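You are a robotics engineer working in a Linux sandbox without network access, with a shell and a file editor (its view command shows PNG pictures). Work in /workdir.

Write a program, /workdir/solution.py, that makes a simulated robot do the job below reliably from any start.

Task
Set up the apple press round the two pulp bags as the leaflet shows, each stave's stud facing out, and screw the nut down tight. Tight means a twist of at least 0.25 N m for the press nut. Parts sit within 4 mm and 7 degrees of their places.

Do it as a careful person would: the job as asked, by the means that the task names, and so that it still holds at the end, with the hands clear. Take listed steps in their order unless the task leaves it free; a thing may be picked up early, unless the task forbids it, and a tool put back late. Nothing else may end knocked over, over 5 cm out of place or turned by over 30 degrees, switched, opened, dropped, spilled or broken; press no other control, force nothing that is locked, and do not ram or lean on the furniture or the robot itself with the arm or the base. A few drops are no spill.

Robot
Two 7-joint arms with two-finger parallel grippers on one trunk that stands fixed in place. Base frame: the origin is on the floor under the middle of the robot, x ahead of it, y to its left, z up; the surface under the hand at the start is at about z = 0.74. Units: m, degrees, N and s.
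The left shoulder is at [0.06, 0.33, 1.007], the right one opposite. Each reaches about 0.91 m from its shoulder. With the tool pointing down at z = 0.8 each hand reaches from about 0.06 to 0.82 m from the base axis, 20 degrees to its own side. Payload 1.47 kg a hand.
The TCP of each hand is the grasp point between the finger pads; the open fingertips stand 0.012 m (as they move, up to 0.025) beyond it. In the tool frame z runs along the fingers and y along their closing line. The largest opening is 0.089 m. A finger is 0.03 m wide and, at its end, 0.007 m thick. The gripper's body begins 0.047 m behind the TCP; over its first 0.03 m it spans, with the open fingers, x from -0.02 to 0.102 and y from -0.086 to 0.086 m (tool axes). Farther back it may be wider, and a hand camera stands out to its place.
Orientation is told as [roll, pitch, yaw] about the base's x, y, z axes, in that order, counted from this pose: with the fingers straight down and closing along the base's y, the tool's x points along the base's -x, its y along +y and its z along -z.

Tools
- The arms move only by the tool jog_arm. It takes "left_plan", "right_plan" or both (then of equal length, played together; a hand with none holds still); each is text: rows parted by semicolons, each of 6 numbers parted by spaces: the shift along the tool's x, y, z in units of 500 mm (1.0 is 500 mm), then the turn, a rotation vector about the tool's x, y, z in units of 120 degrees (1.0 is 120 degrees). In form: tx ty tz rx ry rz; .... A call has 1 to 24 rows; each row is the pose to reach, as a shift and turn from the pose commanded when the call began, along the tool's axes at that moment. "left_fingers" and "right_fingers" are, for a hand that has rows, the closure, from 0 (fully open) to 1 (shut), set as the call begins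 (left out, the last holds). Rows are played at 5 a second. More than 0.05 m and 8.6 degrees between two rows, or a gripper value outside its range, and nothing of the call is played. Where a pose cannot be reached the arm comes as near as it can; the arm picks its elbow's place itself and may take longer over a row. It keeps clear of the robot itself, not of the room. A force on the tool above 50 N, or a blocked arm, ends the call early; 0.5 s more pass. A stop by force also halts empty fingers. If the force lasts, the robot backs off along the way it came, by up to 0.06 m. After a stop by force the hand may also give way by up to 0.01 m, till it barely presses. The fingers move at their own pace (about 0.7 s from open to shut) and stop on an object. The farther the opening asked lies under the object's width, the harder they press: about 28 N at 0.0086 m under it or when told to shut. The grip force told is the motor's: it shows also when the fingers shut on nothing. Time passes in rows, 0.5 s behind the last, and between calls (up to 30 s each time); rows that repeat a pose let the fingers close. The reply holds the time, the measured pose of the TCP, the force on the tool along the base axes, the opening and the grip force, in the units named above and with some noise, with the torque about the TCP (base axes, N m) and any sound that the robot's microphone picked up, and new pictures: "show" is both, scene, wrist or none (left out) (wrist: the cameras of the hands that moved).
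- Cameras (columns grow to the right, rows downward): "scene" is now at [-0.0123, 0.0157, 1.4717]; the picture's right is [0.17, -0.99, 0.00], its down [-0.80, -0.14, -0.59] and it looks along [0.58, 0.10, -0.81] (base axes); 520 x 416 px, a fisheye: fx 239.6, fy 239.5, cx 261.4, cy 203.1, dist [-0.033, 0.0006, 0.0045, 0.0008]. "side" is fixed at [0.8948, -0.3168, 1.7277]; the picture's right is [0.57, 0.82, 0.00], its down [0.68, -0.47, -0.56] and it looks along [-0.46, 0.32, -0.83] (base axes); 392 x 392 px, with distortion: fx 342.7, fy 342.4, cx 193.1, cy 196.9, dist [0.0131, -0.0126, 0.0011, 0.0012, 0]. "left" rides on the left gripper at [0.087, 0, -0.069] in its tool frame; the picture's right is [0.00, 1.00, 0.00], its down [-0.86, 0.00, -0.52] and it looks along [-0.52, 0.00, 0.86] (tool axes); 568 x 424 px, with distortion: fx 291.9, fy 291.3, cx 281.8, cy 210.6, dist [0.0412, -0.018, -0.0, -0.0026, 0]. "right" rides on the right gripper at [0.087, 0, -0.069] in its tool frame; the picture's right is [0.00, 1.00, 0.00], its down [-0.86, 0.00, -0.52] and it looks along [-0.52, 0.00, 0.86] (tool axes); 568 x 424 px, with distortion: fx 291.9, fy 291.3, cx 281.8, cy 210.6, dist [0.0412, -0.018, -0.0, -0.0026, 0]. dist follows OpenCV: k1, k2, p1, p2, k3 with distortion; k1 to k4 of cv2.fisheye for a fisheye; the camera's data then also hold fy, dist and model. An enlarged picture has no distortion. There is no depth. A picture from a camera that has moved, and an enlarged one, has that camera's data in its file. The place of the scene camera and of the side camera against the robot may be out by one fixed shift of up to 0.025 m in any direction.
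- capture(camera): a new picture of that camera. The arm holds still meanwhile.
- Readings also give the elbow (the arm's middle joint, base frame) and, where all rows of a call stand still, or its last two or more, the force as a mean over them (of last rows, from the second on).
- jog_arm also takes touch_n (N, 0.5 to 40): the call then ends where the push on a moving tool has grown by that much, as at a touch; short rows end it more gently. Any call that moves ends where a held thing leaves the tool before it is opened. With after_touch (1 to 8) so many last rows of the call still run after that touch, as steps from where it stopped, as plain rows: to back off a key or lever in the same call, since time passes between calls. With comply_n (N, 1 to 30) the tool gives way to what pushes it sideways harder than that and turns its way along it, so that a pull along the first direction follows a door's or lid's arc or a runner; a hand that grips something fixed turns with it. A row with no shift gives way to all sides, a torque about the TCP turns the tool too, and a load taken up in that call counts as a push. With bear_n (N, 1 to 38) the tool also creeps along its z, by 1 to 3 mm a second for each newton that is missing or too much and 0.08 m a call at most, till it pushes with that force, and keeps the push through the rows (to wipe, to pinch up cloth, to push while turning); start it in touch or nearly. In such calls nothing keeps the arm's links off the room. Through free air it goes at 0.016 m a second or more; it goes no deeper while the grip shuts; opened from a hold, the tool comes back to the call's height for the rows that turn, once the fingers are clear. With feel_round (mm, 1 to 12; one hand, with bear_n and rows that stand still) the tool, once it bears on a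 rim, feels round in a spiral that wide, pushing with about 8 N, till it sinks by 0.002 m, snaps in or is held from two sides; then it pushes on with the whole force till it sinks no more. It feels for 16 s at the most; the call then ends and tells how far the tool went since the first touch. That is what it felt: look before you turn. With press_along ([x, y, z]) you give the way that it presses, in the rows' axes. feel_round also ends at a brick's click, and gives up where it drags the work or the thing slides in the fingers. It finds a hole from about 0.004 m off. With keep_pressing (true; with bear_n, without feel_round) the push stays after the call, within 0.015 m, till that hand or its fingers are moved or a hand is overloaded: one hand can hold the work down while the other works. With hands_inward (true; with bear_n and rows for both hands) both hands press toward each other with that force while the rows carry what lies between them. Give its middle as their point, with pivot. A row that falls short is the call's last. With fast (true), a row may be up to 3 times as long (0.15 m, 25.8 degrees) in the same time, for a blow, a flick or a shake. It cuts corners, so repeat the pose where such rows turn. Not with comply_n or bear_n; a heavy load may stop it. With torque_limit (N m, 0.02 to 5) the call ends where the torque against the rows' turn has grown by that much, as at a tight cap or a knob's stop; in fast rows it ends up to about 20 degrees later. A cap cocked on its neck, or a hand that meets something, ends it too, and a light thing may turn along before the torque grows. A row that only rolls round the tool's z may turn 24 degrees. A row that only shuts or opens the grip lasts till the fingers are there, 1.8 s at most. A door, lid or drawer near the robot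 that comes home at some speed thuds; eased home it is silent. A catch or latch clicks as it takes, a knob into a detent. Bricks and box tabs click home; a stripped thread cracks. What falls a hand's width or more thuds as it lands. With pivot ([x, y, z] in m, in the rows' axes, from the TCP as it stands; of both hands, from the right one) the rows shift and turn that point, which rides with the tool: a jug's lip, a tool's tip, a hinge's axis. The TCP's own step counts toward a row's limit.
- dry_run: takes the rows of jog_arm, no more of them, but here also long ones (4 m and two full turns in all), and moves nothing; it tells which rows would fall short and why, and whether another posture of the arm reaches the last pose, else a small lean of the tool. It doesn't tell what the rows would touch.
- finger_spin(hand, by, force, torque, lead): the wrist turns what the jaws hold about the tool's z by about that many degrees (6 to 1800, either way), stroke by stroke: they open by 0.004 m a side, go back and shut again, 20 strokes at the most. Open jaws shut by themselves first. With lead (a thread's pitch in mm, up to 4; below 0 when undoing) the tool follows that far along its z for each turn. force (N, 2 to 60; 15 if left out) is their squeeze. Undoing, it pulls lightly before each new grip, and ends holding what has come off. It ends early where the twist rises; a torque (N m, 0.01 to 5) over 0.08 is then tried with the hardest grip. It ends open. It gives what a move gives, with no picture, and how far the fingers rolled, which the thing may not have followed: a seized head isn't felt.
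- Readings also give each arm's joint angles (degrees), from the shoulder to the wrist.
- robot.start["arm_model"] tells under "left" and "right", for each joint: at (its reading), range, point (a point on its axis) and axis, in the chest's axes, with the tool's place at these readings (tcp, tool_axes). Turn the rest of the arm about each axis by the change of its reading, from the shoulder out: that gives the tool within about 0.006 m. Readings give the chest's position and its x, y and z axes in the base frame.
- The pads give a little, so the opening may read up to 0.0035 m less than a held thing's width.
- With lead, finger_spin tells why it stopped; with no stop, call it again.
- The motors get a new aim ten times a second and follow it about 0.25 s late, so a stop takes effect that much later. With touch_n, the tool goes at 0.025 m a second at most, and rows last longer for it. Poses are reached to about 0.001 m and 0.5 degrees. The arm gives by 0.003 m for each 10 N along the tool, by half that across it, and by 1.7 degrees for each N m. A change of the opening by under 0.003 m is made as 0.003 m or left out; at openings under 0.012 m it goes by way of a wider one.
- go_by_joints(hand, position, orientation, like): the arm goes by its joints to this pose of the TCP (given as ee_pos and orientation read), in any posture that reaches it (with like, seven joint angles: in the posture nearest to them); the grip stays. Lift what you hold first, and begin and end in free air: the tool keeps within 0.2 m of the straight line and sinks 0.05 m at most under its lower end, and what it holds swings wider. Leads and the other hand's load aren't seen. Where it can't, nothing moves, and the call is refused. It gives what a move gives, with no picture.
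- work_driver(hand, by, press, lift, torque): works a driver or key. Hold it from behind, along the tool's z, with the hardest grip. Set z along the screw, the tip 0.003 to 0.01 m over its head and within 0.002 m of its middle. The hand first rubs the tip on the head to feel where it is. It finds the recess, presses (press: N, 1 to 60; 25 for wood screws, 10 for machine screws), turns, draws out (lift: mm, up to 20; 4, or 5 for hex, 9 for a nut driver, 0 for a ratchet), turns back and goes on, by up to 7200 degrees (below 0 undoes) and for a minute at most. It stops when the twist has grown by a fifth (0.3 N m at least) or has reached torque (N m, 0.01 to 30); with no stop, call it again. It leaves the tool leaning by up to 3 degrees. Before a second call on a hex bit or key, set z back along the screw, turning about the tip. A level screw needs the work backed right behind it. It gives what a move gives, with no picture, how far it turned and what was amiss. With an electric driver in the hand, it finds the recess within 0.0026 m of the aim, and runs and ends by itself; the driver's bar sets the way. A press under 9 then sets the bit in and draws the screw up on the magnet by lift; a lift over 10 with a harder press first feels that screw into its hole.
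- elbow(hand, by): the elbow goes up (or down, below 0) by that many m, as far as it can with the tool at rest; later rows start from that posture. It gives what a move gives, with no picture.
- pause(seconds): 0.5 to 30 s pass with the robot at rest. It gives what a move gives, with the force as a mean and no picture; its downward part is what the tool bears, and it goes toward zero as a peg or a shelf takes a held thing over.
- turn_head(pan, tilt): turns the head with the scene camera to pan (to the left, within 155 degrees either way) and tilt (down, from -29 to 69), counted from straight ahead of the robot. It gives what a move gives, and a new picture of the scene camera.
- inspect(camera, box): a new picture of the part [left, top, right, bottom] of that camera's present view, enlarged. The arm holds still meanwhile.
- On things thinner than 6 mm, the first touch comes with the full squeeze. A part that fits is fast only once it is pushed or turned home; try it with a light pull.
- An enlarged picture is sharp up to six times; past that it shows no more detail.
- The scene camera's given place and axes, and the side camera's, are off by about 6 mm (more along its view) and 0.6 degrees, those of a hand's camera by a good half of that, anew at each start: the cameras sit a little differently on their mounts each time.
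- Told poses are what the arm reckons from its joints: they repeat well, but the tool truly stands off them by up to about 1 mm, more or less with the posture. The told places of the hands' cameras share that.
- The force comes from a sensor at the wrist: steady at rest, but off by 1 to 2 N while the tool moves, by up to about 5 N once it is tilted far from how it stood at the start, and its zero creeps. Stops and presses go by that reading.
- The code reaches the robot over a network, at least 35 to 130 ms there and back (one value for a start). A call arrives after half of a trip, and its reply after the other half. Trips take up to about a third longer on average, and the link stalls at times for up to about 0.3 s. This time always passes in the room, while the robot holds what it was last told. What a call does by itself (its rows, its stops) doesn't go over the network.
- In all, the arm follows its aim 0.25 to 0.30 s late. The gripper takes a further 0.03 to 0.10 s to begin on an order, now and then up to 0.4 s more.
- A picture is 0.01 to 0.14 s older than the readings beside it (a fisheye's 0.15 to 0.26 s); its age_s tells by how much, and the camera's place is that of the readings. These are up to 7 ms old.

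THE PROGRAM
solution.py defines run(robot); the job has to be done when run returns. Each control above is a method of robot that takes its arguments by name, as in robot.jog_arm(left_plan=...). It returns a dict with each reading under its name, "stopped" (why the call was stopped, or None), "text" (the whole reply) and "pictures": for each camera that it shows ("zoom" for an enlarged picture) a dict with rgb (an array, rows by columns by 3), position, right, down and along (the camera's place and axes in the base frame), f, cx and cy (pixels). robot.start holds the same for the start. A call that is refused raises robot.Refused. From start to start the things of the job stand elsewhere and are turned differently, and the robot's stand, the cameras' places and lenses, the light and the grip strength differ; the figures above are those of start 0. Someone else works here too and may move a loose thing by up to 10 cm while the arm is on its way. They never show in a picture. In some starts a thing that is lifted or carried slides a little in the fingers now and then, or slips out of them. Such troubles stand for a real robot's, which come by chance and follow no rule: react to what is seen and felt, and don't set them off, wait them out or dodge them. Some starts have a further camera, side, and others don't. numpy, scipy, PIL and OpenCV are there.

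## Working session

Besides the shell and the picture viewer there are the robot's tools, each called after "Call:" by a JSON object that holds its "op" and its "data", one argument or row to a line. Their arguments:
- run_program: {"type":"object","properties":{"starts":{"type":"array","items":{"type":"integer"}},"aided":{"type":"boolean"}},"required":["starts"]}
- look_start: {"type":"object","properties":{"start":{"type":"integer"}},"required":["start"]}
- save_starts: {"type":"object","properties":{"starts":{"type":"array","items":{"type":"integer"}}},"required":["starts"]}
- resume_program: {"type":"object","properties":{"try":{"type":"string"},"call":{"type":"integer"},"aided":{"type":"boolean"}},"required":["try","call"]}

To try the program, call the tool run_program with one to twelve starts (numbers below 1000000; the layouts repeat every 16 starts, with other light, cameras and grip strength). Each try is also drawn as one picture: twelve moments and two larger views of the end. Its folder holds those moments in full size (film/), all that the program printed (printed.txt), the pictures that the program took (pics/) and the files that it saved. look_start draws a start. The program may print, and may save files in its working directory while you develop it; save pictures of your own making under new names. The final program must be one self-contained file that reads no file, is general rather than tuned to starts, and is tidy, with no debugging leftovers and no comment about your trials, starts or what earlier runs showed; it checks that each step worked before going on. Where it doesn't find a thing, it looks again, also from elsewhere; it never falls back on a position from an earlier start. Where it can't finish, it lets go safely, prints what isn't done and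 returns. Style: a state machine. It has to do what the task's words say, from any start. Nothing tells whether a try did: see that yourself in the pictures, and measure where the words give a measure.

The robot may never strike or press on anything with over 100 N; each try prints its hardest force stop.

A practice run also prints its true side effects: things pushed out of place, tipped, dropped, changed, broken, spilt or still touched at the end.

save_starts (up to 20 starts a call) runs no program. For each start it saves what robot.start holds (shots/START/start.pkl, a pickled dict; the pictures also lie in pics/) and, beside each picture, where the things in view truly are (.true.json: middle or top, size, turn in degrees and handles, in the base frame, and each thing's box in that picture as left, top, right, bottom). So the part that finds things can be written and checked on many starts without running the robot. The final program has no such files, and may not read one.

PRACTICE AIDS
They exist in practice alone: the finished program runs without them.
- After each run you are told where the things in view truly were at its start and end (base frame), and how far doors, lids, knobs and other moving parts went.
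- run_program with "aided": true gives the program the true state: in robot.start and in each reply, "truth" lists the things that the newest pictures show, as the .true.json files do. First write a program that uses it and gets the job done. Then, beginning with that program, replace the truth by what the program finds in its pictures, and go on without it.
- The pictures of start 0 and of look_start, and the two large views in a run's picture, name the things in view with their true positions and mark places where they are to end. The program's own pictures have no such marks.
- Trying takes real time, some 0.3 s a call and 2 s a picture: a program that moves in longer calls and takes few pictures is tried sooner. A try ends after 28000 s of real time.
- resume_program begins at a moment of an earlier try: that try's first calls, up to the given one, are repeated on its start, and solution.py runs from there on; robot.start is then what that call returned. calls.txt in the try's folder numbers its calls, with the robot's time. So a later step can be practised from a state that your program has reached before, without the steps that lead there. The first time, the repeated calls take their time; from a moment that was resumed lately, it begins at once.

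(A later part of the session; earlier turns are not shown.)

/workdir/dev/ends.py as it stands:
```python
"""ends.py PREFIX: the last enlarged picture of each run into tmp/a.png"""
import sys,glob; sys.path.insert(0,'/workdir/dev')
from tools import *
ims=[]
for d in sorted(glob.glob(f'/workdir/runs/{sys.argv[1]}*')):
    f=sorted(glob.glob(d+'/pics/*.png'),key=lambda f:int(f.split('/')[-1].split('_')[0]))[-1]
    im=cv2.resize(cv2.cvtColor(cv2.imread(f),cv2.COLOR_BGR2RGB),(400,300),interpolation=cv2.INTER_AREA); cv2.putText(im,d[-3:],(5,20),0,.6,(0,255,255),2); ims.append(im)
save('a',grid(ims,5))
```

```bash
cd /workdir && python3 dev/ends.py 058 && ls runs/058_start703 runs/058_start703/film && tail -12 runs/058_start703/calls.txt | cut -c1-260
```

```text
runs/058_start703:
calls.txt
film
film.png
pics
printed.txt
solution.py

runs/058_start703/film:
00_0s.png
01_37s.png
02_99s.png
03_155s.png
04_255s.png
05_354s.png
06_503s.png
07_717s.png
08_991s.png
09_1160s.png
10_1357s.png
11_1542s.png
659 1520.5 s jog_arm
660 1525.7 s jog_arm
661 1526.9 s jog_arm
662 1529.5 s jog_arm
663 1530.5 s jog_arm
664 1531.8 s jog_arm
665 1533.6 s jog_arm
666 1535.1 s jog_arm
667 1536.5 s jog_arm
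668 1538.6 s jog_arm
669 1538.6 s inspect
670 1541.6 s go_by_joints
```

View /workdir/tmp/a.png

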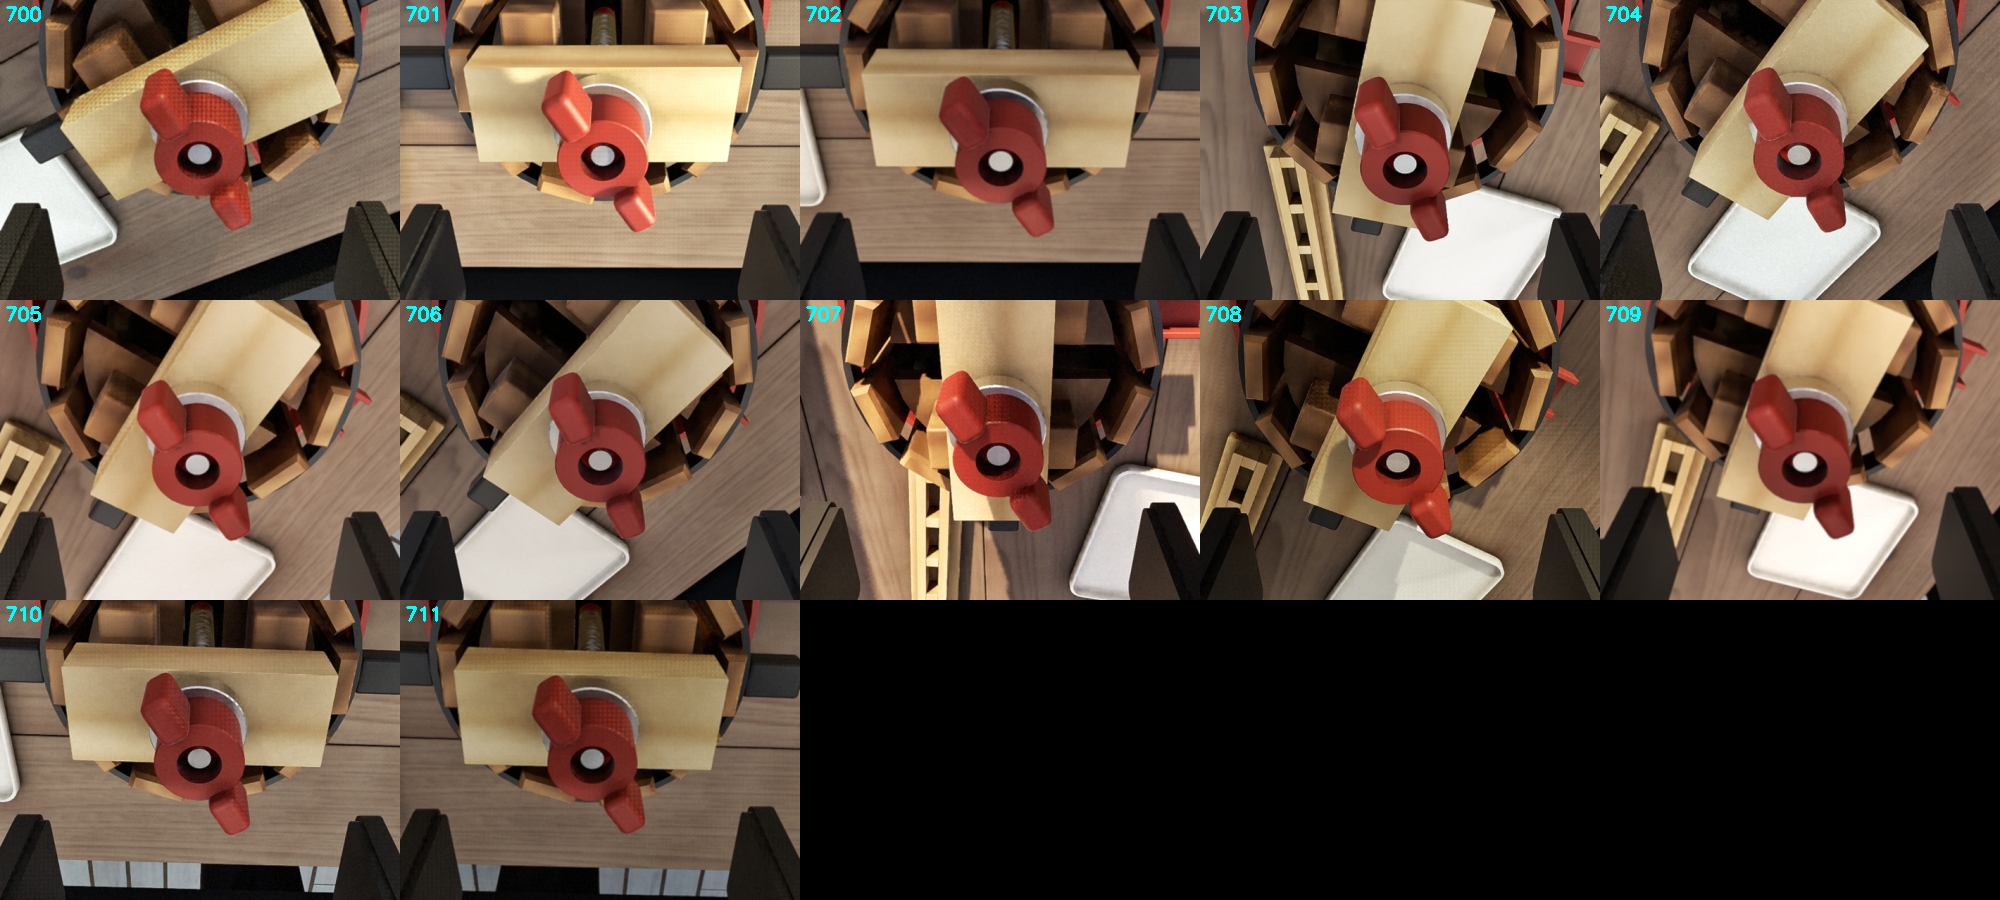

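```bash
cd /workdir && for s in 703 707 700 710; do echo "== $s"; cat runs/058_start$s/printed.txt; done; grep -n -i -E "pause|left the|thud" runs/058_start703/calls.txt | head; ls runs/058_start703/pics | head -40 | tr '\n' ' '; cmp solution.py runs/058_start703/solution.py && echo same
```

```text
== 703
PICK: the bag left the left hand
PICK: the fingers met something on their way to the hoop
The press is set up and the nut is tight.
== 707
LOOK: the stave is not where it was
PICK: the left hand missed the nut
The press is set up and the nut is tight.
== 700
LOOK: the stave is not where it was
HAND_OVER: the stave has slid in the fingers
HAND_OVER: the left arm has no clear way
The press is set up and the nut is tight.
== 710
PICK: the fingers met something on their way to the half plate
The press is set up and the nut is tight.
66:66 130.3 s pause
462:462 1146.0 s pause
000_left.json 000_left.png 000_right.json 000_right.png 000_scene.json 000_scene.png 000_side.json 000_side.png 005_left.json 005_left.png 009_right.json 009_right.png 011_zoom.json 011_zoom.png 014_zoom.json 014_zoom.png 018_zoom.json 018_zoom.png 020_right.json 020_right.png 022_right.json 022_right.png 025_right.json 025_right.png 027_right.json 027_right.png 029_right.json 029_right.png 032_right.json 032_right.png 034_zoom.json 034_zoom.png 037_zoom.json 037_zoom.png 041_zoom.json 041_zoom.png 043_left.json 043_left.png 045_left.json 045_left.png same
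```

View /workdir/runs/058_start703/film.png

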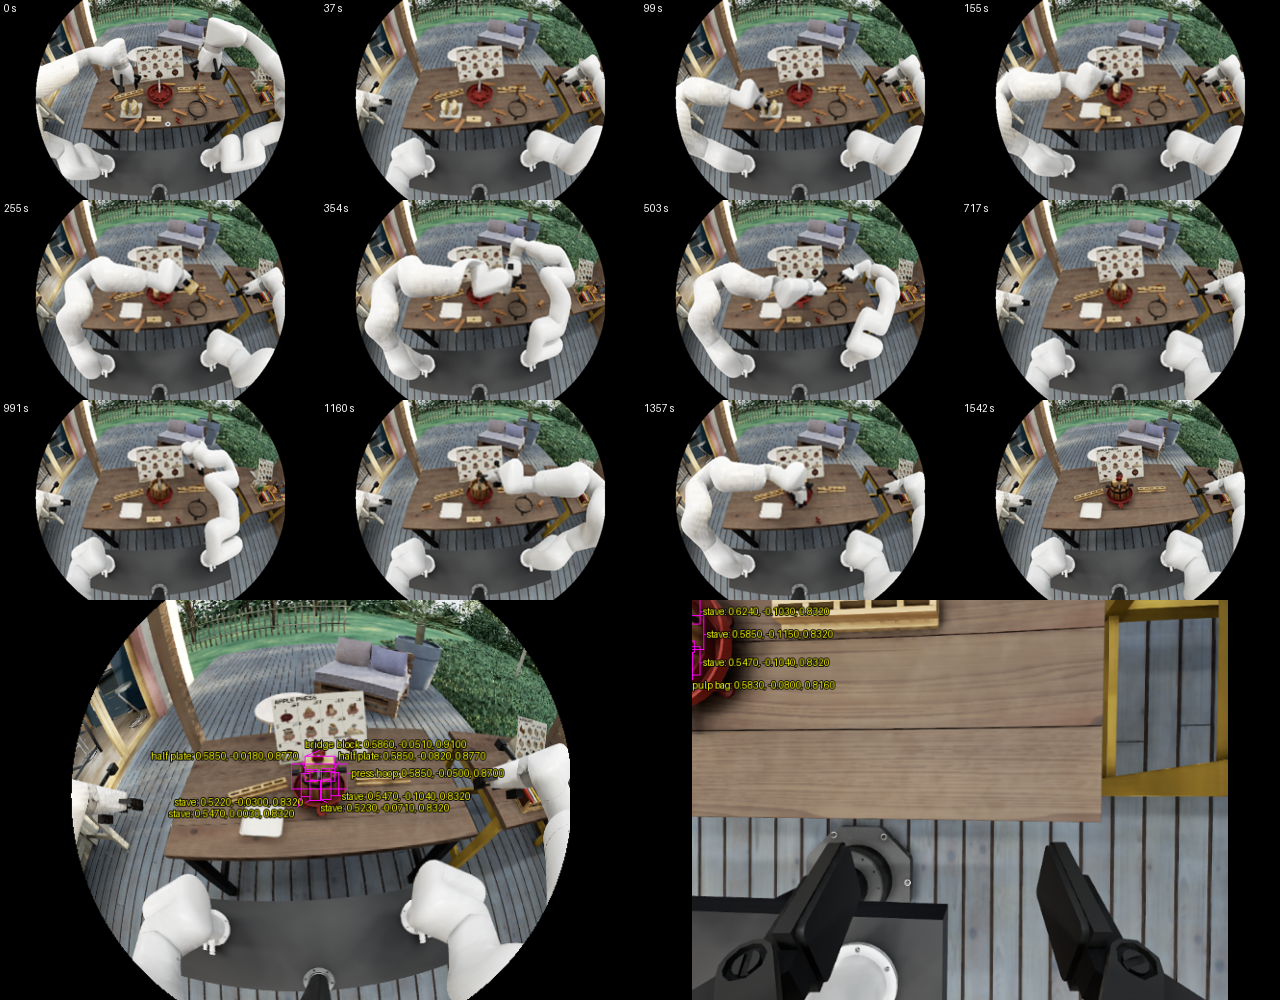

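Call:
{"op": "run_program", "data": {
  "starts": [712,713,714,715,716,717,718,719,720,721,722,723],
  "aided": false
}}

```text
start 712: the program ran to its end; ended at 1491 s after 696 calls; force stops 0; side effects: none; picture: runs/059_start712/film.png
truly, at the start (base frame, m): pulp bag middle [0.42, 0.226, 0.784], turned 90.0 degrees; half plate middle [0.465, 0.405, 0.761], turned 131.0 degrees; pulp bag middle [0.42, 0.144, 0.784], turned -90.0 degrees; half plate middle [0.426, -0.529, 0.761], turned 175.0 degrees; stave middle [0.618, 0.376, 0.746], turned 67.0 degrees; stave middle [0.361, 0.373, 0.746], turned 33.0 degrees; stave middle [0.336, 0.243, 0.751], turned 17.0 degrees; stave middle [0.394, 0.082, 0.746], turned -100.0 degrees; stave middle [0.361, 0.295, 0.751], turned 45.0 degrees; stave middle [0.617, -0.447, 0.764], turned -104.0 degrees; stave middle [0.555, -0.523, 0.746], turned 8.0 degrees; stave middle [0.641, -0.207, 0.746], turned 36.0 degrees; stave middle [0.443, -0.386, 0.748], turned 63.0 degrees; stave middle [0.724, -0.416, 0.746], turned 142.0 degrees; press hoop middle [0.401, -0.264, 0.748], turned 3.0 degrees; bridge block middle [0.345, 0.01, 0.752], turned -90.0 degrees
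truly, at the end (base frame, m): pulp bag middle [0.535, -0.02, 0.816], turned 90.0 degrees; half plate middle [0.535, -0.082, 0.877], turned -90.0 degrees; pulp bag middle [0.534, -0.081, 0.816], turned -89.0 degrees; half plate middle [0.536, -0.019, 0.877], turned 90.0 degrees; stave middle [0.534, -0.116, 0.832], turned 0.0 degrees; stave middle [0.597, -0.03, 0.832], turned 108.0 degrees; stave middle [0.573, 0.003, 0.832], turned 144.0 degrees; stave middle [0.574, -0.103, 0.832], turned 36.0 degrees; stave middle [0.472, -0.071, 0.832], turned -72.0 degrees; stave middle [0.472, -0.029, 0.832], turned -108.0 degrees; stave middle [0.496, 0.003, 0.832], turned -144.0 degrees; stave middle [0.497, -0.103, 0.832], turned -36.0 degrees; stave middle [0.597, -0.071, 0.832], turned 72.0 degrees; stave middle [0.535, 0.015, 0.832], turned -180.0 degrees; press hoop middle [0.534, -0.051, 0.87], turned 90.0 degrees; bridge block middle [0.535, -0.051, 0.91], turned -90.0 degrees
LINE_UP: the stave left the left hand
LINE_UP: the stave has slid too far in the fingers
PICK: the left hand missed the washer
The press is set up and the nut is tight.

start 713: the program ran to its end; ended at 1323 s after 621 calls; force stops 0; side effects: none; picture: runs/059_start713/film.png
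truly, at the start (base frame, m): pulp bag middle [0.43, 0.265, 0.784], turned 94.0 degrees; half plate middle [0.448, 0.443, 0.761], turned -4.0 degrees; pulp bag middle [0.436, 0.184, 0.784], turned -86.0 degrees; half plate middle [0.392, -0.563, 0.761], turned -49.0 degrees; stave middle [0.648, 0.366, 0.746], turned 81.0 degrees; stave middle [0.668, 0.32, 0.747], turned -82.0 degrees; stave middle [0.319, 0.129, 0.746], turned 176.0 degrees; stave middle [0.382, 0.394, 0.746], turned -118.0 degrees; stave middle [0.531, 0.09, 0.746], turned -5.0 degrees; stave middle [0.308, -0.106, 0.752], turned 65.0 degrees; stave middle [0.308, -0.261, 0.752], turned -83.0 degrees; stave middle [0.657, -0.402, 0.749], turned 76.0 degrees; stave middle [0.425, -0.438, 0.746], turned -80.0 degrees; stave middle [0.553, -0.511, 0.746], turned 144.0 degrees; press hoop middle [0.429, -0.277, 0.748], turned 9.0 degrees; bridge block middle [0.34, 0.053, 0.752], turned -176.0 degrees
truly, at the end (base frame, m): pulp bag middle [0.536, -0.02, 0.816], turned 91.0 degrees; half plate middle [0.535, -0.082, 0.877], turned -90.0 degrees; pulp bag middle [0.533, -0.081, 0.816], turned -89.0 degrees; half plate middle [0.536, -0.019, 0.877], turned 90.0 degrees; stave middle [0.534, -0.116, 0.832], turned 0.0 degrees; stave middle [0.574, -0.103, 0.832], turned 36.0 degrees; stave middle [0.574, 0.003, 0.832], turned 144.0 degrees; stave middle [0.597, -0.031, 0.832], turned 108.0 degrees; stave middle [0.597, -0.07, 0.832], turned 72.0 degrees; stave middle [0.473, -0.029, 0.832], turned -108.0 degrees; stave middle [0.496, -0.103, 0.832], turned -36.0 degrees; stave middle [0.473, -0.071, 0.832], turned -72.0 degrees; stave middle [0.535, 0.015, 0.832], turned 180.0 degrees; stave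 middle [0.496, 0.003, 0.832], turned -144.0 degrees; press hoop middle [0.534, -0.05, 0.87], turned 90.0 degrees; bridge block middle [0.535, -0.051, 0.91], turned 90.0 degrees
LOOK: the half plate is not where it was
CHOOSE: no washer is in sight
The press is set up and the nut is tight.

start 714: the program ran to its end; ended at 1178 s after 572 calls; force stops 0; side effects: none; picture: runs/059_start714/film.png
truly, at the start (base frame, m): pulp bag middle [0.37, 0.376, 0.784], turned 90.0 degrees; half plate middle [0.373, 0.615, 0.761], turned 113.0 degrees; pulp bag middle [0.37, 0.294, 0.784], turned -90.0 degrees; half plate middle [0.437, -0.329, 0.761], turned -86.0 degrees; stave middle [0.439, 0.239, 0.746], turned -81.0 degrees; stave middle [0.485, 0.469, 0.747], turned 145.0 degrees; stave middle [0.402, 0.541, 0.746], turned -4.0 degrees; stave middle [0.291, 0.483, 0.746], turned -8.0 degrees; stave middle [0.609, 0.241, 0.746], turned 16.0 degrees; stave middle [0.317, -0.03, 0.746], turned 21.0 degrees; stave middle [0.415, -0.405, 0.746], turned 118.0 degrees; stave middle [0.636, -0.287, 0.746], turned 26.0 degrees; stave middle [0.492, -0.385, 0.746], turned -30.0 degrees; stave middle [0.585, -0.152, 0.746], turned -2.0 degrees; press hoop middle [0.382, -0.164, 0.748], turned 88.0 degrees; bridge block middle [0.297, 0.165, 0.752], turned -66.0 degrees
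truly, at the end (base frame, m): pulp bag middle [0.487, 0.13, 0.816], turned 90.0 degrees; half plate middle [0.485, 0.13, 0.877], turned 90.0 degrees; pulp bag middle [0.485, 0.069, 0.816], turned -91.0 degrees; half plate middle [0.486, 0.068, 0.877], turned -90.0 degrees; stave middle [0.547, 0.08, 0.832], turned 73.0 degrees; stave middle [0.524, 0.153, 0.832], turned 144.0 degrees; stave middle [0.422, 0.12, 0.832], turned -108.0 degrees; stave middle [0.485, 0.034, 0.832], turned 0.0 degrees; stave middle [0.446, 0.047, 0.832], turned -36.0 degrees; stave middle [0.485, 0.165, 0.832], turned -180.0 degrees; stave middle [0.446, 0.153, 0.832], turned -144.0 degrees; stave middle [0.547, 0.12, 0.832], turned 108.0 degrees; stave middle [0.422, 0.08, 0.832], turned -72.0 degrees; stave middle [0.524, 0.047, 0.832], turned 36.0 degrees; press hoop middle [0.484, 0.1, 0.87], turned 90.0 degrees; bridge block middle [0.485, 0.1, 0.91], turned -90.0 degrees
The press is set up and the nut is tight.

start 715: the program ran to its end; ended at 1182 s after 551 calls; force stops 0; side effects: none; picture: runs/059_start715/film.png
truly, at the start (base frame, m): pulp bag middle [0.383, 0.302, 0.784], turned 84.0 degrees; half plate middle [0.54, 0.482, 0.761], turned -5.0 degrees; pulp bag middle [0.375, 0.221, 0.784], turned -96.0 degrees; half plate middle [0.48, -0.476, 0.761], turned -174.0 degrees; stave middle [0.381, 0.448, 0.746], turned -153.0 degrees; stave middle [0.403, 0.489, 0.746], turned 21.0 degrees; stave middle [0.631, 0.402, 0.748], turned 23.0 degrees; stave middle [0.525, 0.149, 0.746], turned -24.0 degrees; stave middle [0.641, 0.285, 0.746], turned -14.0 degrees; stave middle [0.639, -0.193, 0.747], turned -13.0 degrees; stave middle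 [0.655, -0.42, 0.746], turned -25.0 degrees; stave middle [0.384, -0.46, 0.746], turned 56.0 degrees; stave middle [0.389, -0.527, 0.746], turned 71.0 degrees; stave middle [0.669, -0.254, 0.746], turned 170.0 degrees; press hoop middle [0.427, -0.242, 0.748], turned 12.0 degrees; bridge block middle [0.33, 0.086, 0.752], turned -33.0 degrees
truly, at the end (base frame, m): pulp bag middle [0.536, 0.03, 0.816], turned 91.0 degrees; half plate middle [0.535, 0.031, 0.877], turned 90.0 degrees; pulp bag middle [0.536, -0.03, 0.816], turned -91.0 degrees; half plate middle [0.536, -0.031, 0.877], turned -90.0 degrees; stave middle [0.597, -0.021, 0.832], turned 72.0 degrees; stave middle [0.573, -0.053, 0.832], turned 36.0 degrees; stave middle [0.535, -0.066, 0.832], turned 0.0 degrees; stave middle [0.597, 0.02, 0.832], turned 108.0 degrees; stave middle [0.473, 0.021, 0.832], turned -108.0 degrees; stave middle [0.496, -0.053, 0.832], turned -37.0 degrees; stave middle [0.573, 0.052, 0.832], turned 143.0 degrees; stave middle [0.534, 0.065, 0.832], turned 180.0 degrees; stave middle [0.496, 0.053, 0.832], turned -144.0 degrees; stave middle [0.472, -0.021, 0.832], turned -72.0 degrees; press hoop middle [0.534, -0.001, 0.87], turned 90.0 degrees; bridge block middle [0.536, 0.0, 0.91], turned -90.0 degrees
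The press is set up and the nut is tight.

start 716: the program ran to its end; ended at 1155 s after 565 calls; force stops 0; side effects: none; picture: runs/059_start716/film.png
truly, at the start (base frame, m): pulp bag middle [0.39, 0.289, 0.784], turned 89.0 degrees; half plate middle [0.35, 0.485, 0.761], turned 26.0 degrees; pulp bag middle [0.388, 0.208, 0.784], turned -91.0 degrees; half plate middle [0.335, -0.458, 0.761], turned -56.0 degrees; stave middle [0.5, 0.364, 0.746], turned 173.0 degrees; stave middle [0.585, 0.435, 0.746], turned 54.0 degrees; stave middle [0.494, 0.247, 0.754], turned 142.0 degrees; stave middle [0.498, 0.139, 0.777], turned 171.0 degrees; stave middle [0.3, 0.309, 0.749], turned -25.0 degrees; stave middle [0.602, -0.296, 0.746], turned 161.0 degrees; stave middle [0.558, -0.139, 0.768], turned 93.0 degrees; stave middle [0.465, -0.466, 0.746], turned -170.0 degrees; stave middle [0.529, -0.381, 0.796], turned 179.0 degrees; stave middle [0.618, -0.164, 0.748], turned 165.0 degrees; press hoop middle [0.353, -0.263, 0.748], turned 0.0 degrees; bridge block middle [0.262, 0.063, 0.752], turned -90.0 degrees
truly, at the end (base frame, m): pulp bag middle [0.485, 0.03, 0.816], turned 91.0 degrees; half plate middle [0.485, -0.032, 0.877], turned -90.0 degrees; pulp bag middle [0.485, -0.031, 0.816], turned -91.0 degrees; half plate middle [0.485, 0.031, 0.877], turned 90.0 degrees; stave middle [0.446, 0.053, 0.832], turned -144.0 degrees; stave middle [0.523, -0.053, 0.832], turned 36.0 degrees; stave middle [0.484, 0.065, 0.832], turned 180.0 degrees; stave middle [0.423, -0.02, 0.832], turned -72.0 degrees; stave middle [0.547, -0.021, 0.832], turned 72.0 degrees; stave middle [0.423, 0.02, 0.832], turned -109.0 degrees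; stave middle [0.446, -0.053, 0.832], turned -36.0 degrees; stave middle [0.523, 0.053, 0.832], turned 144.0 degrees; stave middle [0.547, 0.02, 0.832], turned 108.0 degrees; stave middle [0.486, -0.065, 0.832], turned 0.0 degrees; press hoop middle [0.485, -0.001, 0.87], turned 90.0 degrees; bridge block middle [0.484, 0.0, 0.91], turned -90.0 degrees
The press is set up and the nut is tight.

start 717: the program ran to its end; ended at 1212 s after 573 calls; force stops 0; side effects: none; picture: runs/059_start717/film.png
truly, at the start (base frame, m): pulp bag middle [0.395, 0.294, 0.784], turned 77.0 degrees; half plate middle [0.346, 0.463, 0.761], turned 77.0 degrees; pulp bag middle [0.376, 0.214, 0.784], turned -103.0 degrees; half plate middle [0.446, -0.491, 0.761], turned 11.0 degrees; stave middle [0.6, 0.454, 0.746], turned 44.0 degrees; stave middle [0.641, 0.439, 0.796], turned -45.0 degrees; stave middle [0.621, 0.022, 0.746], turned -28.0 degrees; stave middle [0.615, 0.336, 0.746], turned 177.0 degrees; stave middle [0.29, 0.016, 0.746], turned -110.0 degrees; stave middle [0.614, -0.314, 0.746], turned -176.0 degrees; stave middle [0.329, -0.345, 0.746], turned -38.0 degrees; stave middle [0.609, -0.15, 0.746], turned -17.0 degrees; stave middle [0.604, -0.453, 0.748], turned 15.0 degrees; stave middle [0.396, -0.338, 0.752], turned -24.0 degrees; press hoop middle [0.39, -0.229, 0.748], turned -6.0 degrees; bridge block middle [0.28, 0.094, 0.752], turned 90.0 degrees
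truly, at the end (base frame, m): pulp bag middle [0.486, 0.031, 0.816], turned 90.0 degrees; half plate middle [0.485, -0.031, 0.877], turned -90.0 degrees; pulp bag middle [0.486, -0.03, 0.816], turned -91.0 degrees; half plate middle [0.486, 0.031, 0.877], turned 90.0 degrees; stave middle [0.547, -0.02, 0.832], turned 72.0 degrees; stave middle [0.485, 0.065, 0.832], turned -180.0 degrees; stave middle [0.523, -0.054, 0.832], turned 35.0 degrees; stave middle [0.447, -0.054, 0.832], turned -37.0 degrees; stave middle [0.486, -0.066, 0.832], turned 0.0 degrees; stave middle [0.423, -0.02, 0.832], turned -72.0 degrees; stave middle [0.523, 0.053, 0.832], turned 144.0 degrees; stave middle [0.447, 0.053, 0.832], turned -144.0 degrees; stave middle [0.423, 0.02, 0.832], turned -108.0 degrees; stave middle [0.547, 0.02, 0.832], turned 108.0 degrees; press hoop middle [0.485, -0.001, 0.87], turned 90.0 degrees; bridge block middle [0.484, -0.001, 0.91], turned 90.0 degrees
LOOK: the stave is not where it was
The press is set up and the nut is tight.

start 718: the program ran to its end; ended at 1186 s after 570 calls; force stops 0; side effects: none; picture: runs/059_start718/film.png
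truly, at the start (base frame, m): pulp bag middle [0.37, 0.276, 0.784], turned 90.0 degrees; half plate middle [0.333, 0.468, 0.761], turned 163.0 degrees; pulp bag middle [0.37, 0.194, 0.784], turned -90.0 degrees; half plate middle [0.386, -0.414, 0.761], turned 126.0 degrees; stave middle [0.276, 0.187, 0.746], turned 168.0 degrees; stave middle [0.457, 0.327, 0.746], turned -5.0 degrees; stave middle [0.57, 0.472, 0.746], turned -2.0 degrees; stave middle [0.659, 0.341, 0.748], turned -118.0 degrees; stave middle [0.501, 0.463, 0.746], turned -29.0 degrees; stave middle [0.505, -0.135, 0.746], turned 115.0 degrees; stave middle [0.251, -0.228, 0.746], turned -175.0 degrees; stave middle [0.586, -0.09, 0.746], turned 170.0 degrees; stave middle [0.618, -0.359, 0.746], turned -124.0 degrees; stave middle [0.55, -0.438, 0.746], turned 123.0 degrees; press hoop middle [0.385, -0.235, 0.748], turned 0.0 degrees; bridge block middle [0.286, 0.021, 0.752], turned 53.0 degrees
truly, at the end (base frame, m): pulp bag middle [0.486, 0.03, 0.816], turned 92.0 degrees; half plate middle [0.486, -0.032, 0.877], turned -90.0 degrees; pulp bag middle [0.487, -0.029, 0.816], turned -91.0 degrees; half plate middle [0.485, 0.032, 0.877], turned 90.0 degrees; stave middle [0.547, -0.02, 0.832], turned 72.0 degrees; stave middle [0.423, -0.02, 0.832], turned -72.0 degrees; stave middle [0.423, 0.021, 0.832], turned -108.0 degrees; stave middle [0.485, 0.066, 0.832], turned -180.0 degrees; stave middle [0.523, 0.053, 0.832], turned 145.0 degrees; stave middle [0.486, -0.065, 0.832], turned 0.0 degrees; stave middle [0.446, -0.053, 0.832], turned -36.0 degrees; stave middle [0.524, -0.053, 0.832], turned 36.0 degrees; stave middle [0.547, 0.021, 0.832], turned 108.0 degrees; stave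 middle [0.447, 0.053, 0.832], turned -143.0 degrees; press hoop middle [0.485, 0.0, 0.87], turned 90.0 degrees; bridge block middle [0.485, 0.0, 0.91], turned 90.0 degrees
The press is set up and the nut is tight.

start 719: the program ran to its end; ended at 1291 s after 590 calls; force stops 0; side effects: none; picture: runs/059_start719/film.png
truly, at the start (base frame, m): pulp bag middle [0.472, 0.213, 0.784], turned 85.0 degrees; half plate middle [0.508, 0.382, 0.761], turned 12.0 degrees; pulp bag middle [0.465, 0.132, 0.784], turned -95.0 degrees; half plate middle [0.456, -0.541, 0.761], turned -144.0 degrees; stave middle [0.367, 0.16, 0.749], turned -162.0 degrees; stave middle [0.631, 0.342, 0.746], turned -125.0 degrees; stave middle [0.412, 0.337, 0.746], turned 148.0 degrees; stave middle [0.34, 0.103, 0.745], turned 58.0 degrees; stave middle [0.715, -0.138, 0.746], turned -12.0 degrees; stave middle [0.425, -0.187, 0.746], turned 155.0 degrees; stave middle [0.54, -0.478, 0.746], turned -39.0 degrees; stave middle [0.544, -0.4, 0.748], turned 106.0 degrees; stave middle [0.689, -0.413, 0.748], turned 16.0 degrees; stave middle [0.595, -0.367, 0.796], turned -20.0 degrees; press hoop middle [0.442, -0.328, 0.748], turned -24.0 degrees; bridge block middle [0.378, 0.005, 0.752], turned -95.0 degrees
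truly, at the end (base frame, m): pulp bag middle [0.584, -0.019, 0.816], turned 89.0 degrees; half plate middle [0.585, -0.082, 0.877], turned -90.0 degrees; pulp bag middle [0.583, -0.08, 0.816], turned -89.0 degrees; half plate middle [0.584, -0.018, 0.877], turned 90.0 degrees; stave middle [0.546, -0.103, 0.832], turned -36.0 degrees; stave middle [0.522, -0.03, 0.832], turned -108.0 degrees; stave middle [0.585, 0.015, 0.832], turned 179.0 degrees; stave middle [0.647, -0.07, 0.832], turned 72.0 degrees; stave middle [0.523, -0.07, 0.832], turned -72.0 degrees; stave middle [0.546, 0.003, 0.832], turned -144.0 degrees; stave middle [0.647, -0.03, 0.832], turned 108.0 degrees; stave middle [0.586, -0.116, 0.832], turned 0.0 degrees; stave middle [0.624, -0.103, 0.832], turned 36.0 degrees; stave middle [0.623, 0.003, 0.832], turned 144.0 degrees; press hoop middle [0.584, -0.051, 0.87], turned 89.0 degrees; bridge block middle [0.585, -0.05, 0.91], turned -90.0 degrees
PICK: the left hand missed the stave
The press is set up and the nut is tight.

start 720: the program ran to its end; ended at 1139 s after 579 calls; force stops 0; side effects: none; picture: runs/059_start720/film.png
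truly, at the start (base frame, m): pulp bag middle [0.353, 0.3, 0.784], turned 92.0 degrees; half plate middle [0.303, 0.459, 0.761], turned -116.0 degrees; pulp bag middle [0.356, 0.218, 0.784], turned -88.0 degrees; half plate middle [0.607, -0.177, 0.761], turned 3.0 degrees; stave middle [0.501, 0.514, 0.746], turned 130.0 degrees; stave middle [0.471, 0.278, 0.746], turned -21.0 degrees; stave middle [0.389, 0.399, 0.746], turned 171.0 degrees; stave middle [0.333, 0.376, 0.75], turned -13.0 degrees; stave middle [0.629, 0.167, 0.746], turned 159.0 degrees; stave middle [0.596, -0.288, 0.746], turned 174.0 degrees; stave middle [0.437, -0.445, 0.746], turned 49.0 degrees; stave middle [0.382, -0.443, 0.746], turned 45.0 degrees; stave middle [0.441, -0.192, 0.759], turned 76.0 degrees; stave middle [0.426, -0.374, 0.748], turned 80.0 degrees; press hoop middle [0.397, -0.186, 0.748], turned 85.0 degrees; bridge block middle [0.269, 0.107, 0.752], turned -85.0 degrees
truly, at the end (base frame, m): pulp bag middle [0.485, 0.08, 0.816], turned 90.0 degrees; half plate middle [0.486, 0.018, 0.877], turned -89.0 degrees; pulp bag middle [0.486, 0.02, 0.816], turned -91.0 degrees; half plate middle [0.486, 0.082, 0.877], turned 89.0 degrees; stave middle [0.524, 0.102, 0.832], turned 144.0 degrees; stave middle [0.423, 0.069, 0.832], turned -108.0 degrees; stave middle [0.446, -0.003, 0.832], turned -36.0 degrees; stave middle [0.485, -0.016, 0.832], turned 0.0 degrees; stave middle [0.485, 0.115, 0.832], turned 180.0 degrees; stave middle [0.547, 0.07, 0.832], turned 108.0 degrees; stave middle [0.524, -0.003, 0.832], turned 36.0 degrees; stave middle [0.546, 0.03, 0.832], turned 72.0 degrees; stave middle [0.447, 0.103, 0.832], turned -144.0 degrees; stave middle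 [0.423, 0.03, 0.832], turned -72.0 degrees; press hoop middle [0.486, 0.05, 0.87], turned 90.0 degrees; bridge block middle [0.485, 0.05, 0.91], turned -90.0 degrees
SEAT: the left arm fell short
The press is set up and the nut is tight.

start 721: the program ran to its end; ended at 1214 s after 572 calls; force stops 0; side effects: none; picture: runs/059_start721/film.png
truly, at the start (base frame, m): pulp bag middle [0.412, 0.179, 0.784], turned 91.0 degrees; half plate middle [0.463, 0.322, 0.761], turned 53.0 degrees; pulp bag middle [0.413, 0.097, 0.784], turned -89.0 degrees; half plate middle [0.343, -0.463, 0.761], turned 67.0 degrees; stave middle [0.651, 0.045, 0.746], turned 136.0 degrees; stave middle [0.321, 0.063, 0.752], turned -47.0 degrees; stave middle [0.671, 0.148, 0.746], turned -69.0 degrees; stave middle [0.402, 0.034, 0.746], turned 88.0 degrees; stave middle [0.631, 0.307, 0.748], turned 39.0 degrees; stave middle [0.457, -0.481, 0.746], turned 123.0 degrees; stave middle [0.68, -0.289, 0.746], turned -162.0 degrees; stave middle [0.657, -0.462, 0.746], turned -155.0 degrees; stave middle [0.674, -0.382, 0.796], turned 135.0 degrees; stave middle [0.599, -0.524, 0.746], turned 99.0 degrees; press hoop middle [0.435, -0.335, 0.748], turned 0.0 degrees; bridge block middle [0.325, -0.027, 0.752], turned 95.0 degrees
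truly, at the end (base frame, m): pulp bag middle [0.533, -0.069, 0.816], turned 90.0 degrees; half plate middle [0.535, -0.132, 0.877], turned -90.0 degrees; pulp bag middle [0.531, -0.129, 0.816], turned -90.0 degrees; half plate middle [0.534, -0.07, 0.877], turned 89.0 degrees; stave middle [0.535, -0.034, 0.832], turned -180.0 degrees; stave middle [0.472, -0.12, 0.832], turned -72.0 degrees; stave middle [0.597, -0.08, 0.832], turned 108.0 degrees; stave middle [0.573, -0.153, 0.832], turned 36.0 degrees; stave middle [0.496, -0.153, 0.832], turned -36.0 degrees; stave middle [0.496, -0.047, 0.832], turned -144.0 degrees; stave middle [0.535, -0.165, 0.832], turned 1.0 degrees; stave middle [0.473, -0.079, 0.832], turned -108.0 degrees; stave middle [0.573, -0.047, 0.832], turned 144.0 degrees; stave middle [0.597, -0.12, 0.832], turned 72.0 degrees; press hoop middle [0.535, -0.1, 0.87], turned 90.0 degrees; bridge block middle [0.534, -0.101, 0.91], turned 90.0 degrees
PICK: the left hand missed the stave
The press is set up and the nut is tight.

start 722: the program ran to its end; ended at 1210 s after 580 calls; force stops 0; side effects: none; picture: runs/059_start722/film.png
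truly, at the start (base frame, m): pulp bag middle [0.37, 0.276, 0.784], turned 90.0 degrees; half plate middle [0.441, 0.439, 0.761], turned 47.0 degrees; pulp bag middle [0.37, 0.194, 0.784], turned -90.0 degrees; half plate middle [0.359, -0.445, 0.761], turned -83.0 degrees; stave middle [0.453, 0.162, 0.746], turned -1.0 degrees; stave middle [0.609, 0.145, 0.751], turned -119.0 degrees; stave middle [0.581, 0.253, 0.746], turned -1.0 degrees; stave middle [0.521, 0.489, 0.746], turned 83.0 degrees; stave middle [0.484, 0.297, 0.746], turned -13.0 degrees; stave middle [0.404, -0.399, 0.748], turned 99.0 degrees; stave middle [0.368, -0.517, 0.746], turned 44.0 degrees; stave middle [0.327, -0.331, 0.746], turned -107.0 degrees; stave middle [0.619, -0.088, 0.746], turned -146.0 degrees; stave middle [0.62, -0.196, 0.746], turned -8.0 degrees; press hoop middle [0.369, -0.228, 0.748], turned 3.0 degrees; bridge block middle [0.311, 0.056, 0.752], turned -78.0 degrees
truly, at the end (base frame, m): pulp bag middle [0.486, 0.03, 0.816], turned 91.0 degrees; half plate middle [0.486, -0.032, 0.877], turned -90.0 degrees; pulp bag middle [0.486, -0.03, 0.816], turned -91.0 degrees; half plate middle [0.485, 0.032, 0.877], turned 90.0 degrees; stave middle [0.524, -0.052, 0.832], turned 36.0 degrees; stave middle [0.447, 0.053, 0.832], turned -144.0 degrees; stave middle [0.547, -0.02, 0.832], turned 72.0 degrees; stave middle [0.523, 0.053, 0.832], turned 143.0 degrees; stave middle [0.446, -0.053, 0.832], turned -35.0 degrees; stave middle [0.485, -0.065, 0.832], turned 1.0 degrees; stave middle [0.547, 0.02, 0.832], turned 108.0 degrees; stave middle [0.423, -0.02, 0.832], turned -72.0 degrees; stave middle [0.485, 0.066, 0.832], turned 179.0 degrees; stave middle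 [0.423, 0.02, 0.832], turned -108.0 degrees; press hoop middle [0.484, 0.0, 0.87], turned 89.0 degrees; bridge block middle [0.486, 0.0, 0.91], turned -90.0 degrees
The press is set up and the nut is tight.

start 723: the program ran to its end; ended at 1204 s after 626 calls; force stops 0; side effects: none; picture: runs/059_start723/film.png
truly, at the start (base frame, m): pulp bag middle [0.35, 0.174, 0.784], turned 77.0 degrees; half plate middle [0.558, 0.367, 0.761], turned 157.0 degrees; pulp bag middle [0.332, 0.094, 0.784], turned -103.0 degrees; half plate middle [0.445, -0.603, 0.761], turned -49.0 degrees; stave middle [0.496, 0.115, 0.748], turned 144.0 degrees; stave middle [0.597, 0.097, 0.748], turned 160.0 degrees; stave middle [0.465, 0.393, 0.746], turned 156.0 degrees; stave middle [0.643, 0.106, 0.747], turned -29.0 degrees; stave middle [0.458, 0.208, 0.748], turned 78.0 degrees; stave middle [0.568, -0.501, 0.746], turned -63.0 degrees; stave middle [0.23, -0.284, 0.742], turned -70.0 degrees; stave middle [0.448, -0.442, 0.746], turned 176.0 degrees; stave middle [0.346, -0.566, 0.746], turned -4.0 degrees; stave middle [0.599, -0.39, 0.746], turned 176.0 degrees; press hoop middle [0.361, -0.334, 0.748], turned 8.0 degrees; bridge block middle [0.261, -0.025, 0.752], turned -90.0 degrees
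truly, at the end (base frame, m): pulp bag middle [0.486, -0.071, 0.816], turned 92.0 degrees; half plate middle [0.485, -0.069, 0.877], turned 90.0 degrees; pulp bag middle [0.487, -0.129, 0.816], turned -92.0 degrees; half plate middle [0.485, -0.132, 0.877], turned -90.0 degrees; stave middle [0.423, -0.121, 0.832], turned -72.0 degrees; stave middle [0.548, -0.12, 0.832], turned 72.0 degrees; stave middle [0.524, -0.048, 0.832], turned 144.0 degrees; stave middle [0.523, -0.153, 0.832], turned 36.0 degrees; stave middle [0.446, -0.048, 0.832], turned -144.0 degrees; stave middle [0.447, -0.154, 0.832], turned -36.0 degrees; stave middle [0.485, -0.166, 0.832], turned 0.0 degrees; stave middle [0.547, -0.08, 0.832], turned 108.0 degrees; stave middle [0.485, -0.035, 0.832], turned 180.0 degrees; stave middle [0.423, -0.081, 0.832], turned -108.0 degrees; press hoop middle [0.485, -0.101, 0.87], turned 90.0 degrees; bridge block middle [0.485, -0.1, 0.91], turned -90.0 degrees
LOOK: the left arm has no clear way
PICK: the stave left the right hand
PICK: the nut left the left hand
The press is set up and the nut is tight.
```

```bash
cd /workdir && python3 dev/ends.py 059 && sed -n 195,228p src/f_bench.py && grep -n "^BAG = " -A6 src/b_models.py && ls runs/059_start721/pics/*.png | sed -n 20,45p | xargs -n1 basename | tr '\n' ' ' && sed -n 50,105p runs/059_start721/calls.txt | cut -c1-60 | paste - - - 
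```

```text
            space = Space(views, (0.25, -0.45), (0.85, 0.45), RED, ())
            bowl, round_it = np.vstack([circle(radius, 48) for radius in (80, 95)]), circle(110, 64)
            likeness = space.likeness(level(bowl, 45) * MM, level(round_it, 50) * MM)
            spot = space.low[:2] + CELL * np.array(np.unravel_index(likeness.argmax(), likeness.shape))
            self.move_press(on_table(*spot, heading(before)))
            guesses = [on_table(*spot + by * MM, yaw) for by in (0, *circle(8, 6)) for yaw in (-12, 0, 12)]
            fit = self.fit(BASES, guesses, views, self.press)
        if not fit.convinces(0.45):
            self.move_press(before)
            raise Setback('the press base is not in sight')
        self.move_press(max((fit.pose @ T for T in turns(36)), key=lambda T: coverage(SPOUT, T, RED, views, ())))

    def press_as_shown(self, view, hands=()):
        """The press's pose as a near view shows it; None if that shows it to have been moved."""
        fit = press_fit(self.press.pose, view, self.bodies(self.press) + list(hands))
        if fit.quality > BASES.sure:
            return fit.pose
        return self.press.pose if fit.count < 60 else None

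    def is_seated(self, part, views):
        """Whether the views show a part near enough to its seat, and not askew. The thin hoop has to fit closely."""
        middle, skews = shift(part.shape.middle), (-8, 8) if part.kind in (BAGS, PLATES, BRIDGES) else ()
        fits = [Fit(part.shape, part.pose @ middle @ turn(Z, angle) @ inverse(middle), views, spread(3, 3, 3, 3, 3, 5),
                    blockers=self.bodies(part)) for angle in (0, *skews)]
        fit = favouring(fits[0], [fit for fit in fits if apart(fit.pose, part.pose)[1] > SQUARE], 0.05)
        return (fit.quality > part.kind.sure + (0.05 if part.kind is HOOPS else -0.1)
                and apart(fit.pose, part.pose)[1] < SQUARE
                and np.linalg.norm(place(fit.pose, part.shape.middle) - part.middle) < 3.5 * MM)

    def lean(self, stave, views):
        """How far the top of a seated stave stands out beyond its place; None if the views show it to be gone."""
        foot = shift(0, 0, -STAVE_HALF)
        fits = [Fit(STAVE, stave.pose @ foot @ turn(Y, angle) @ inverse(foot), views, spread(1, 1, 0.5, 0.5, 1, 1),
                    (2.5, 1.5, 1), self.bodies(stave)) for angle in (0, -3, -5, 3, 5)]
82:BAG = plain(np.vstack([prism(segment(11, 37, 46.5), 0, 80), level(segment(11, 39, 49.5), 40)]))
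83-PLATE = plain(prism(segment(9, 45, 53.2), 0, 12), box(19, 41, -34, 34, 12, 42), step=3)
84-BRIDGE = plain(box(-20, 20, -50, 50, 0, 24), also=rim_edges(circle(8, 16), 24, hole=True), step=3)
85-WASHER = plain(prism(circle(18, 32), 0, 10), also=rim_edges(circle(7.6, 16), 10, hole=True))
86-NUT = plain(prism(circle(15, 24), 0, 20.5), *(box(-4.6, 4.6, y * 13, y * 28.2, 6.2, 24.6) for y in (1, -1)),
87-            also=rim_edges(circle(7.4, 16), 20.5, hole=True), step=3)
88-RACK = plain(box(-14, 14, -125, 125, 8, 28), box(-24, 24, -125, 125, 0, 8), also=joined(
046_left.png 048_left.png 051_left.png 053_left.png 055_left.png 059_zoom.png 067_zoom.png 075_zoom.png 078_zoom.png 087_zoom.png 093_zoom.png 098_zoom.png 109_zoom.png 120_zoom.png 126_zoom.png 129_zoom.png 131_zoom.png 139_zoom.png 145_zoom.png 148_zoom.png 159_zoom.png 170_zoom.png 176_zoom.png 179_zoom.png 188_zoom.png 200_zoom.png 50 103.2 s jog_arm	51 105.8 s jog_arm	52 109.0 s go_by_joints
53 113.0 s jog_arm	54 113.1 s inspect	55 114.9 s jog_arm
56 117.3 s jog_arm	57 118.4 s jog_arm	58 120.3 s jog_arm
59 122.7 s jog_arm	60 122.8 s inspect	61 125.9 s go_by_joints
62 127.3 s go_by_joints	63 127.4 s inspect	64 132.0 s jog_arm
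65 133.5 s jog_arm	66 136.2 s jog_arm	67 138.5 s go_by_joints
68 139.9 s go_by_joints	69 143.1 s jog_arm	70 143.2 s inspect
71 145.2 s jog_arm	72 147.6 s jog_arm	73 148.6 s jog_arm
74 151.5 s jog_arm	75 151.6 s inspect	76 155.6 s jog_arm
77 156.7 s go_by_joints	78 157.9 s go_by_joints	79 158.0 s inspect
80 160.1 s jog_arm	81 161.8 s jog_arm	82 162.8 s jog_arm
83 165.4 s jog_arm	84 170.1 s go_by_joints	85 171.4 s go_by_joints
86 173.6 s jog_arm	87 175.8 s go_by_joints	88 175.9 s inspect
89 179.5 s jog_arm	90 181.5 s jog_arm	91 182.5 s jog_arm
92 184.4 s jog_arm	93 187.5 s go_by_joints	94 190.4 s go_by_joints
95 193.2 s go_by_joints	96 194.2 s go_by_joints	97 196.4 s jog_arm
98 196.5 s inspect	99 198.4 s jog_arm	100 201.2 s jog_arm
101 202.2 s jog_arm	102 204.5 s jog_arm	103 204.6 s inspect
104 210.6 s go_by_joints	105 210.7 s inspect	
```

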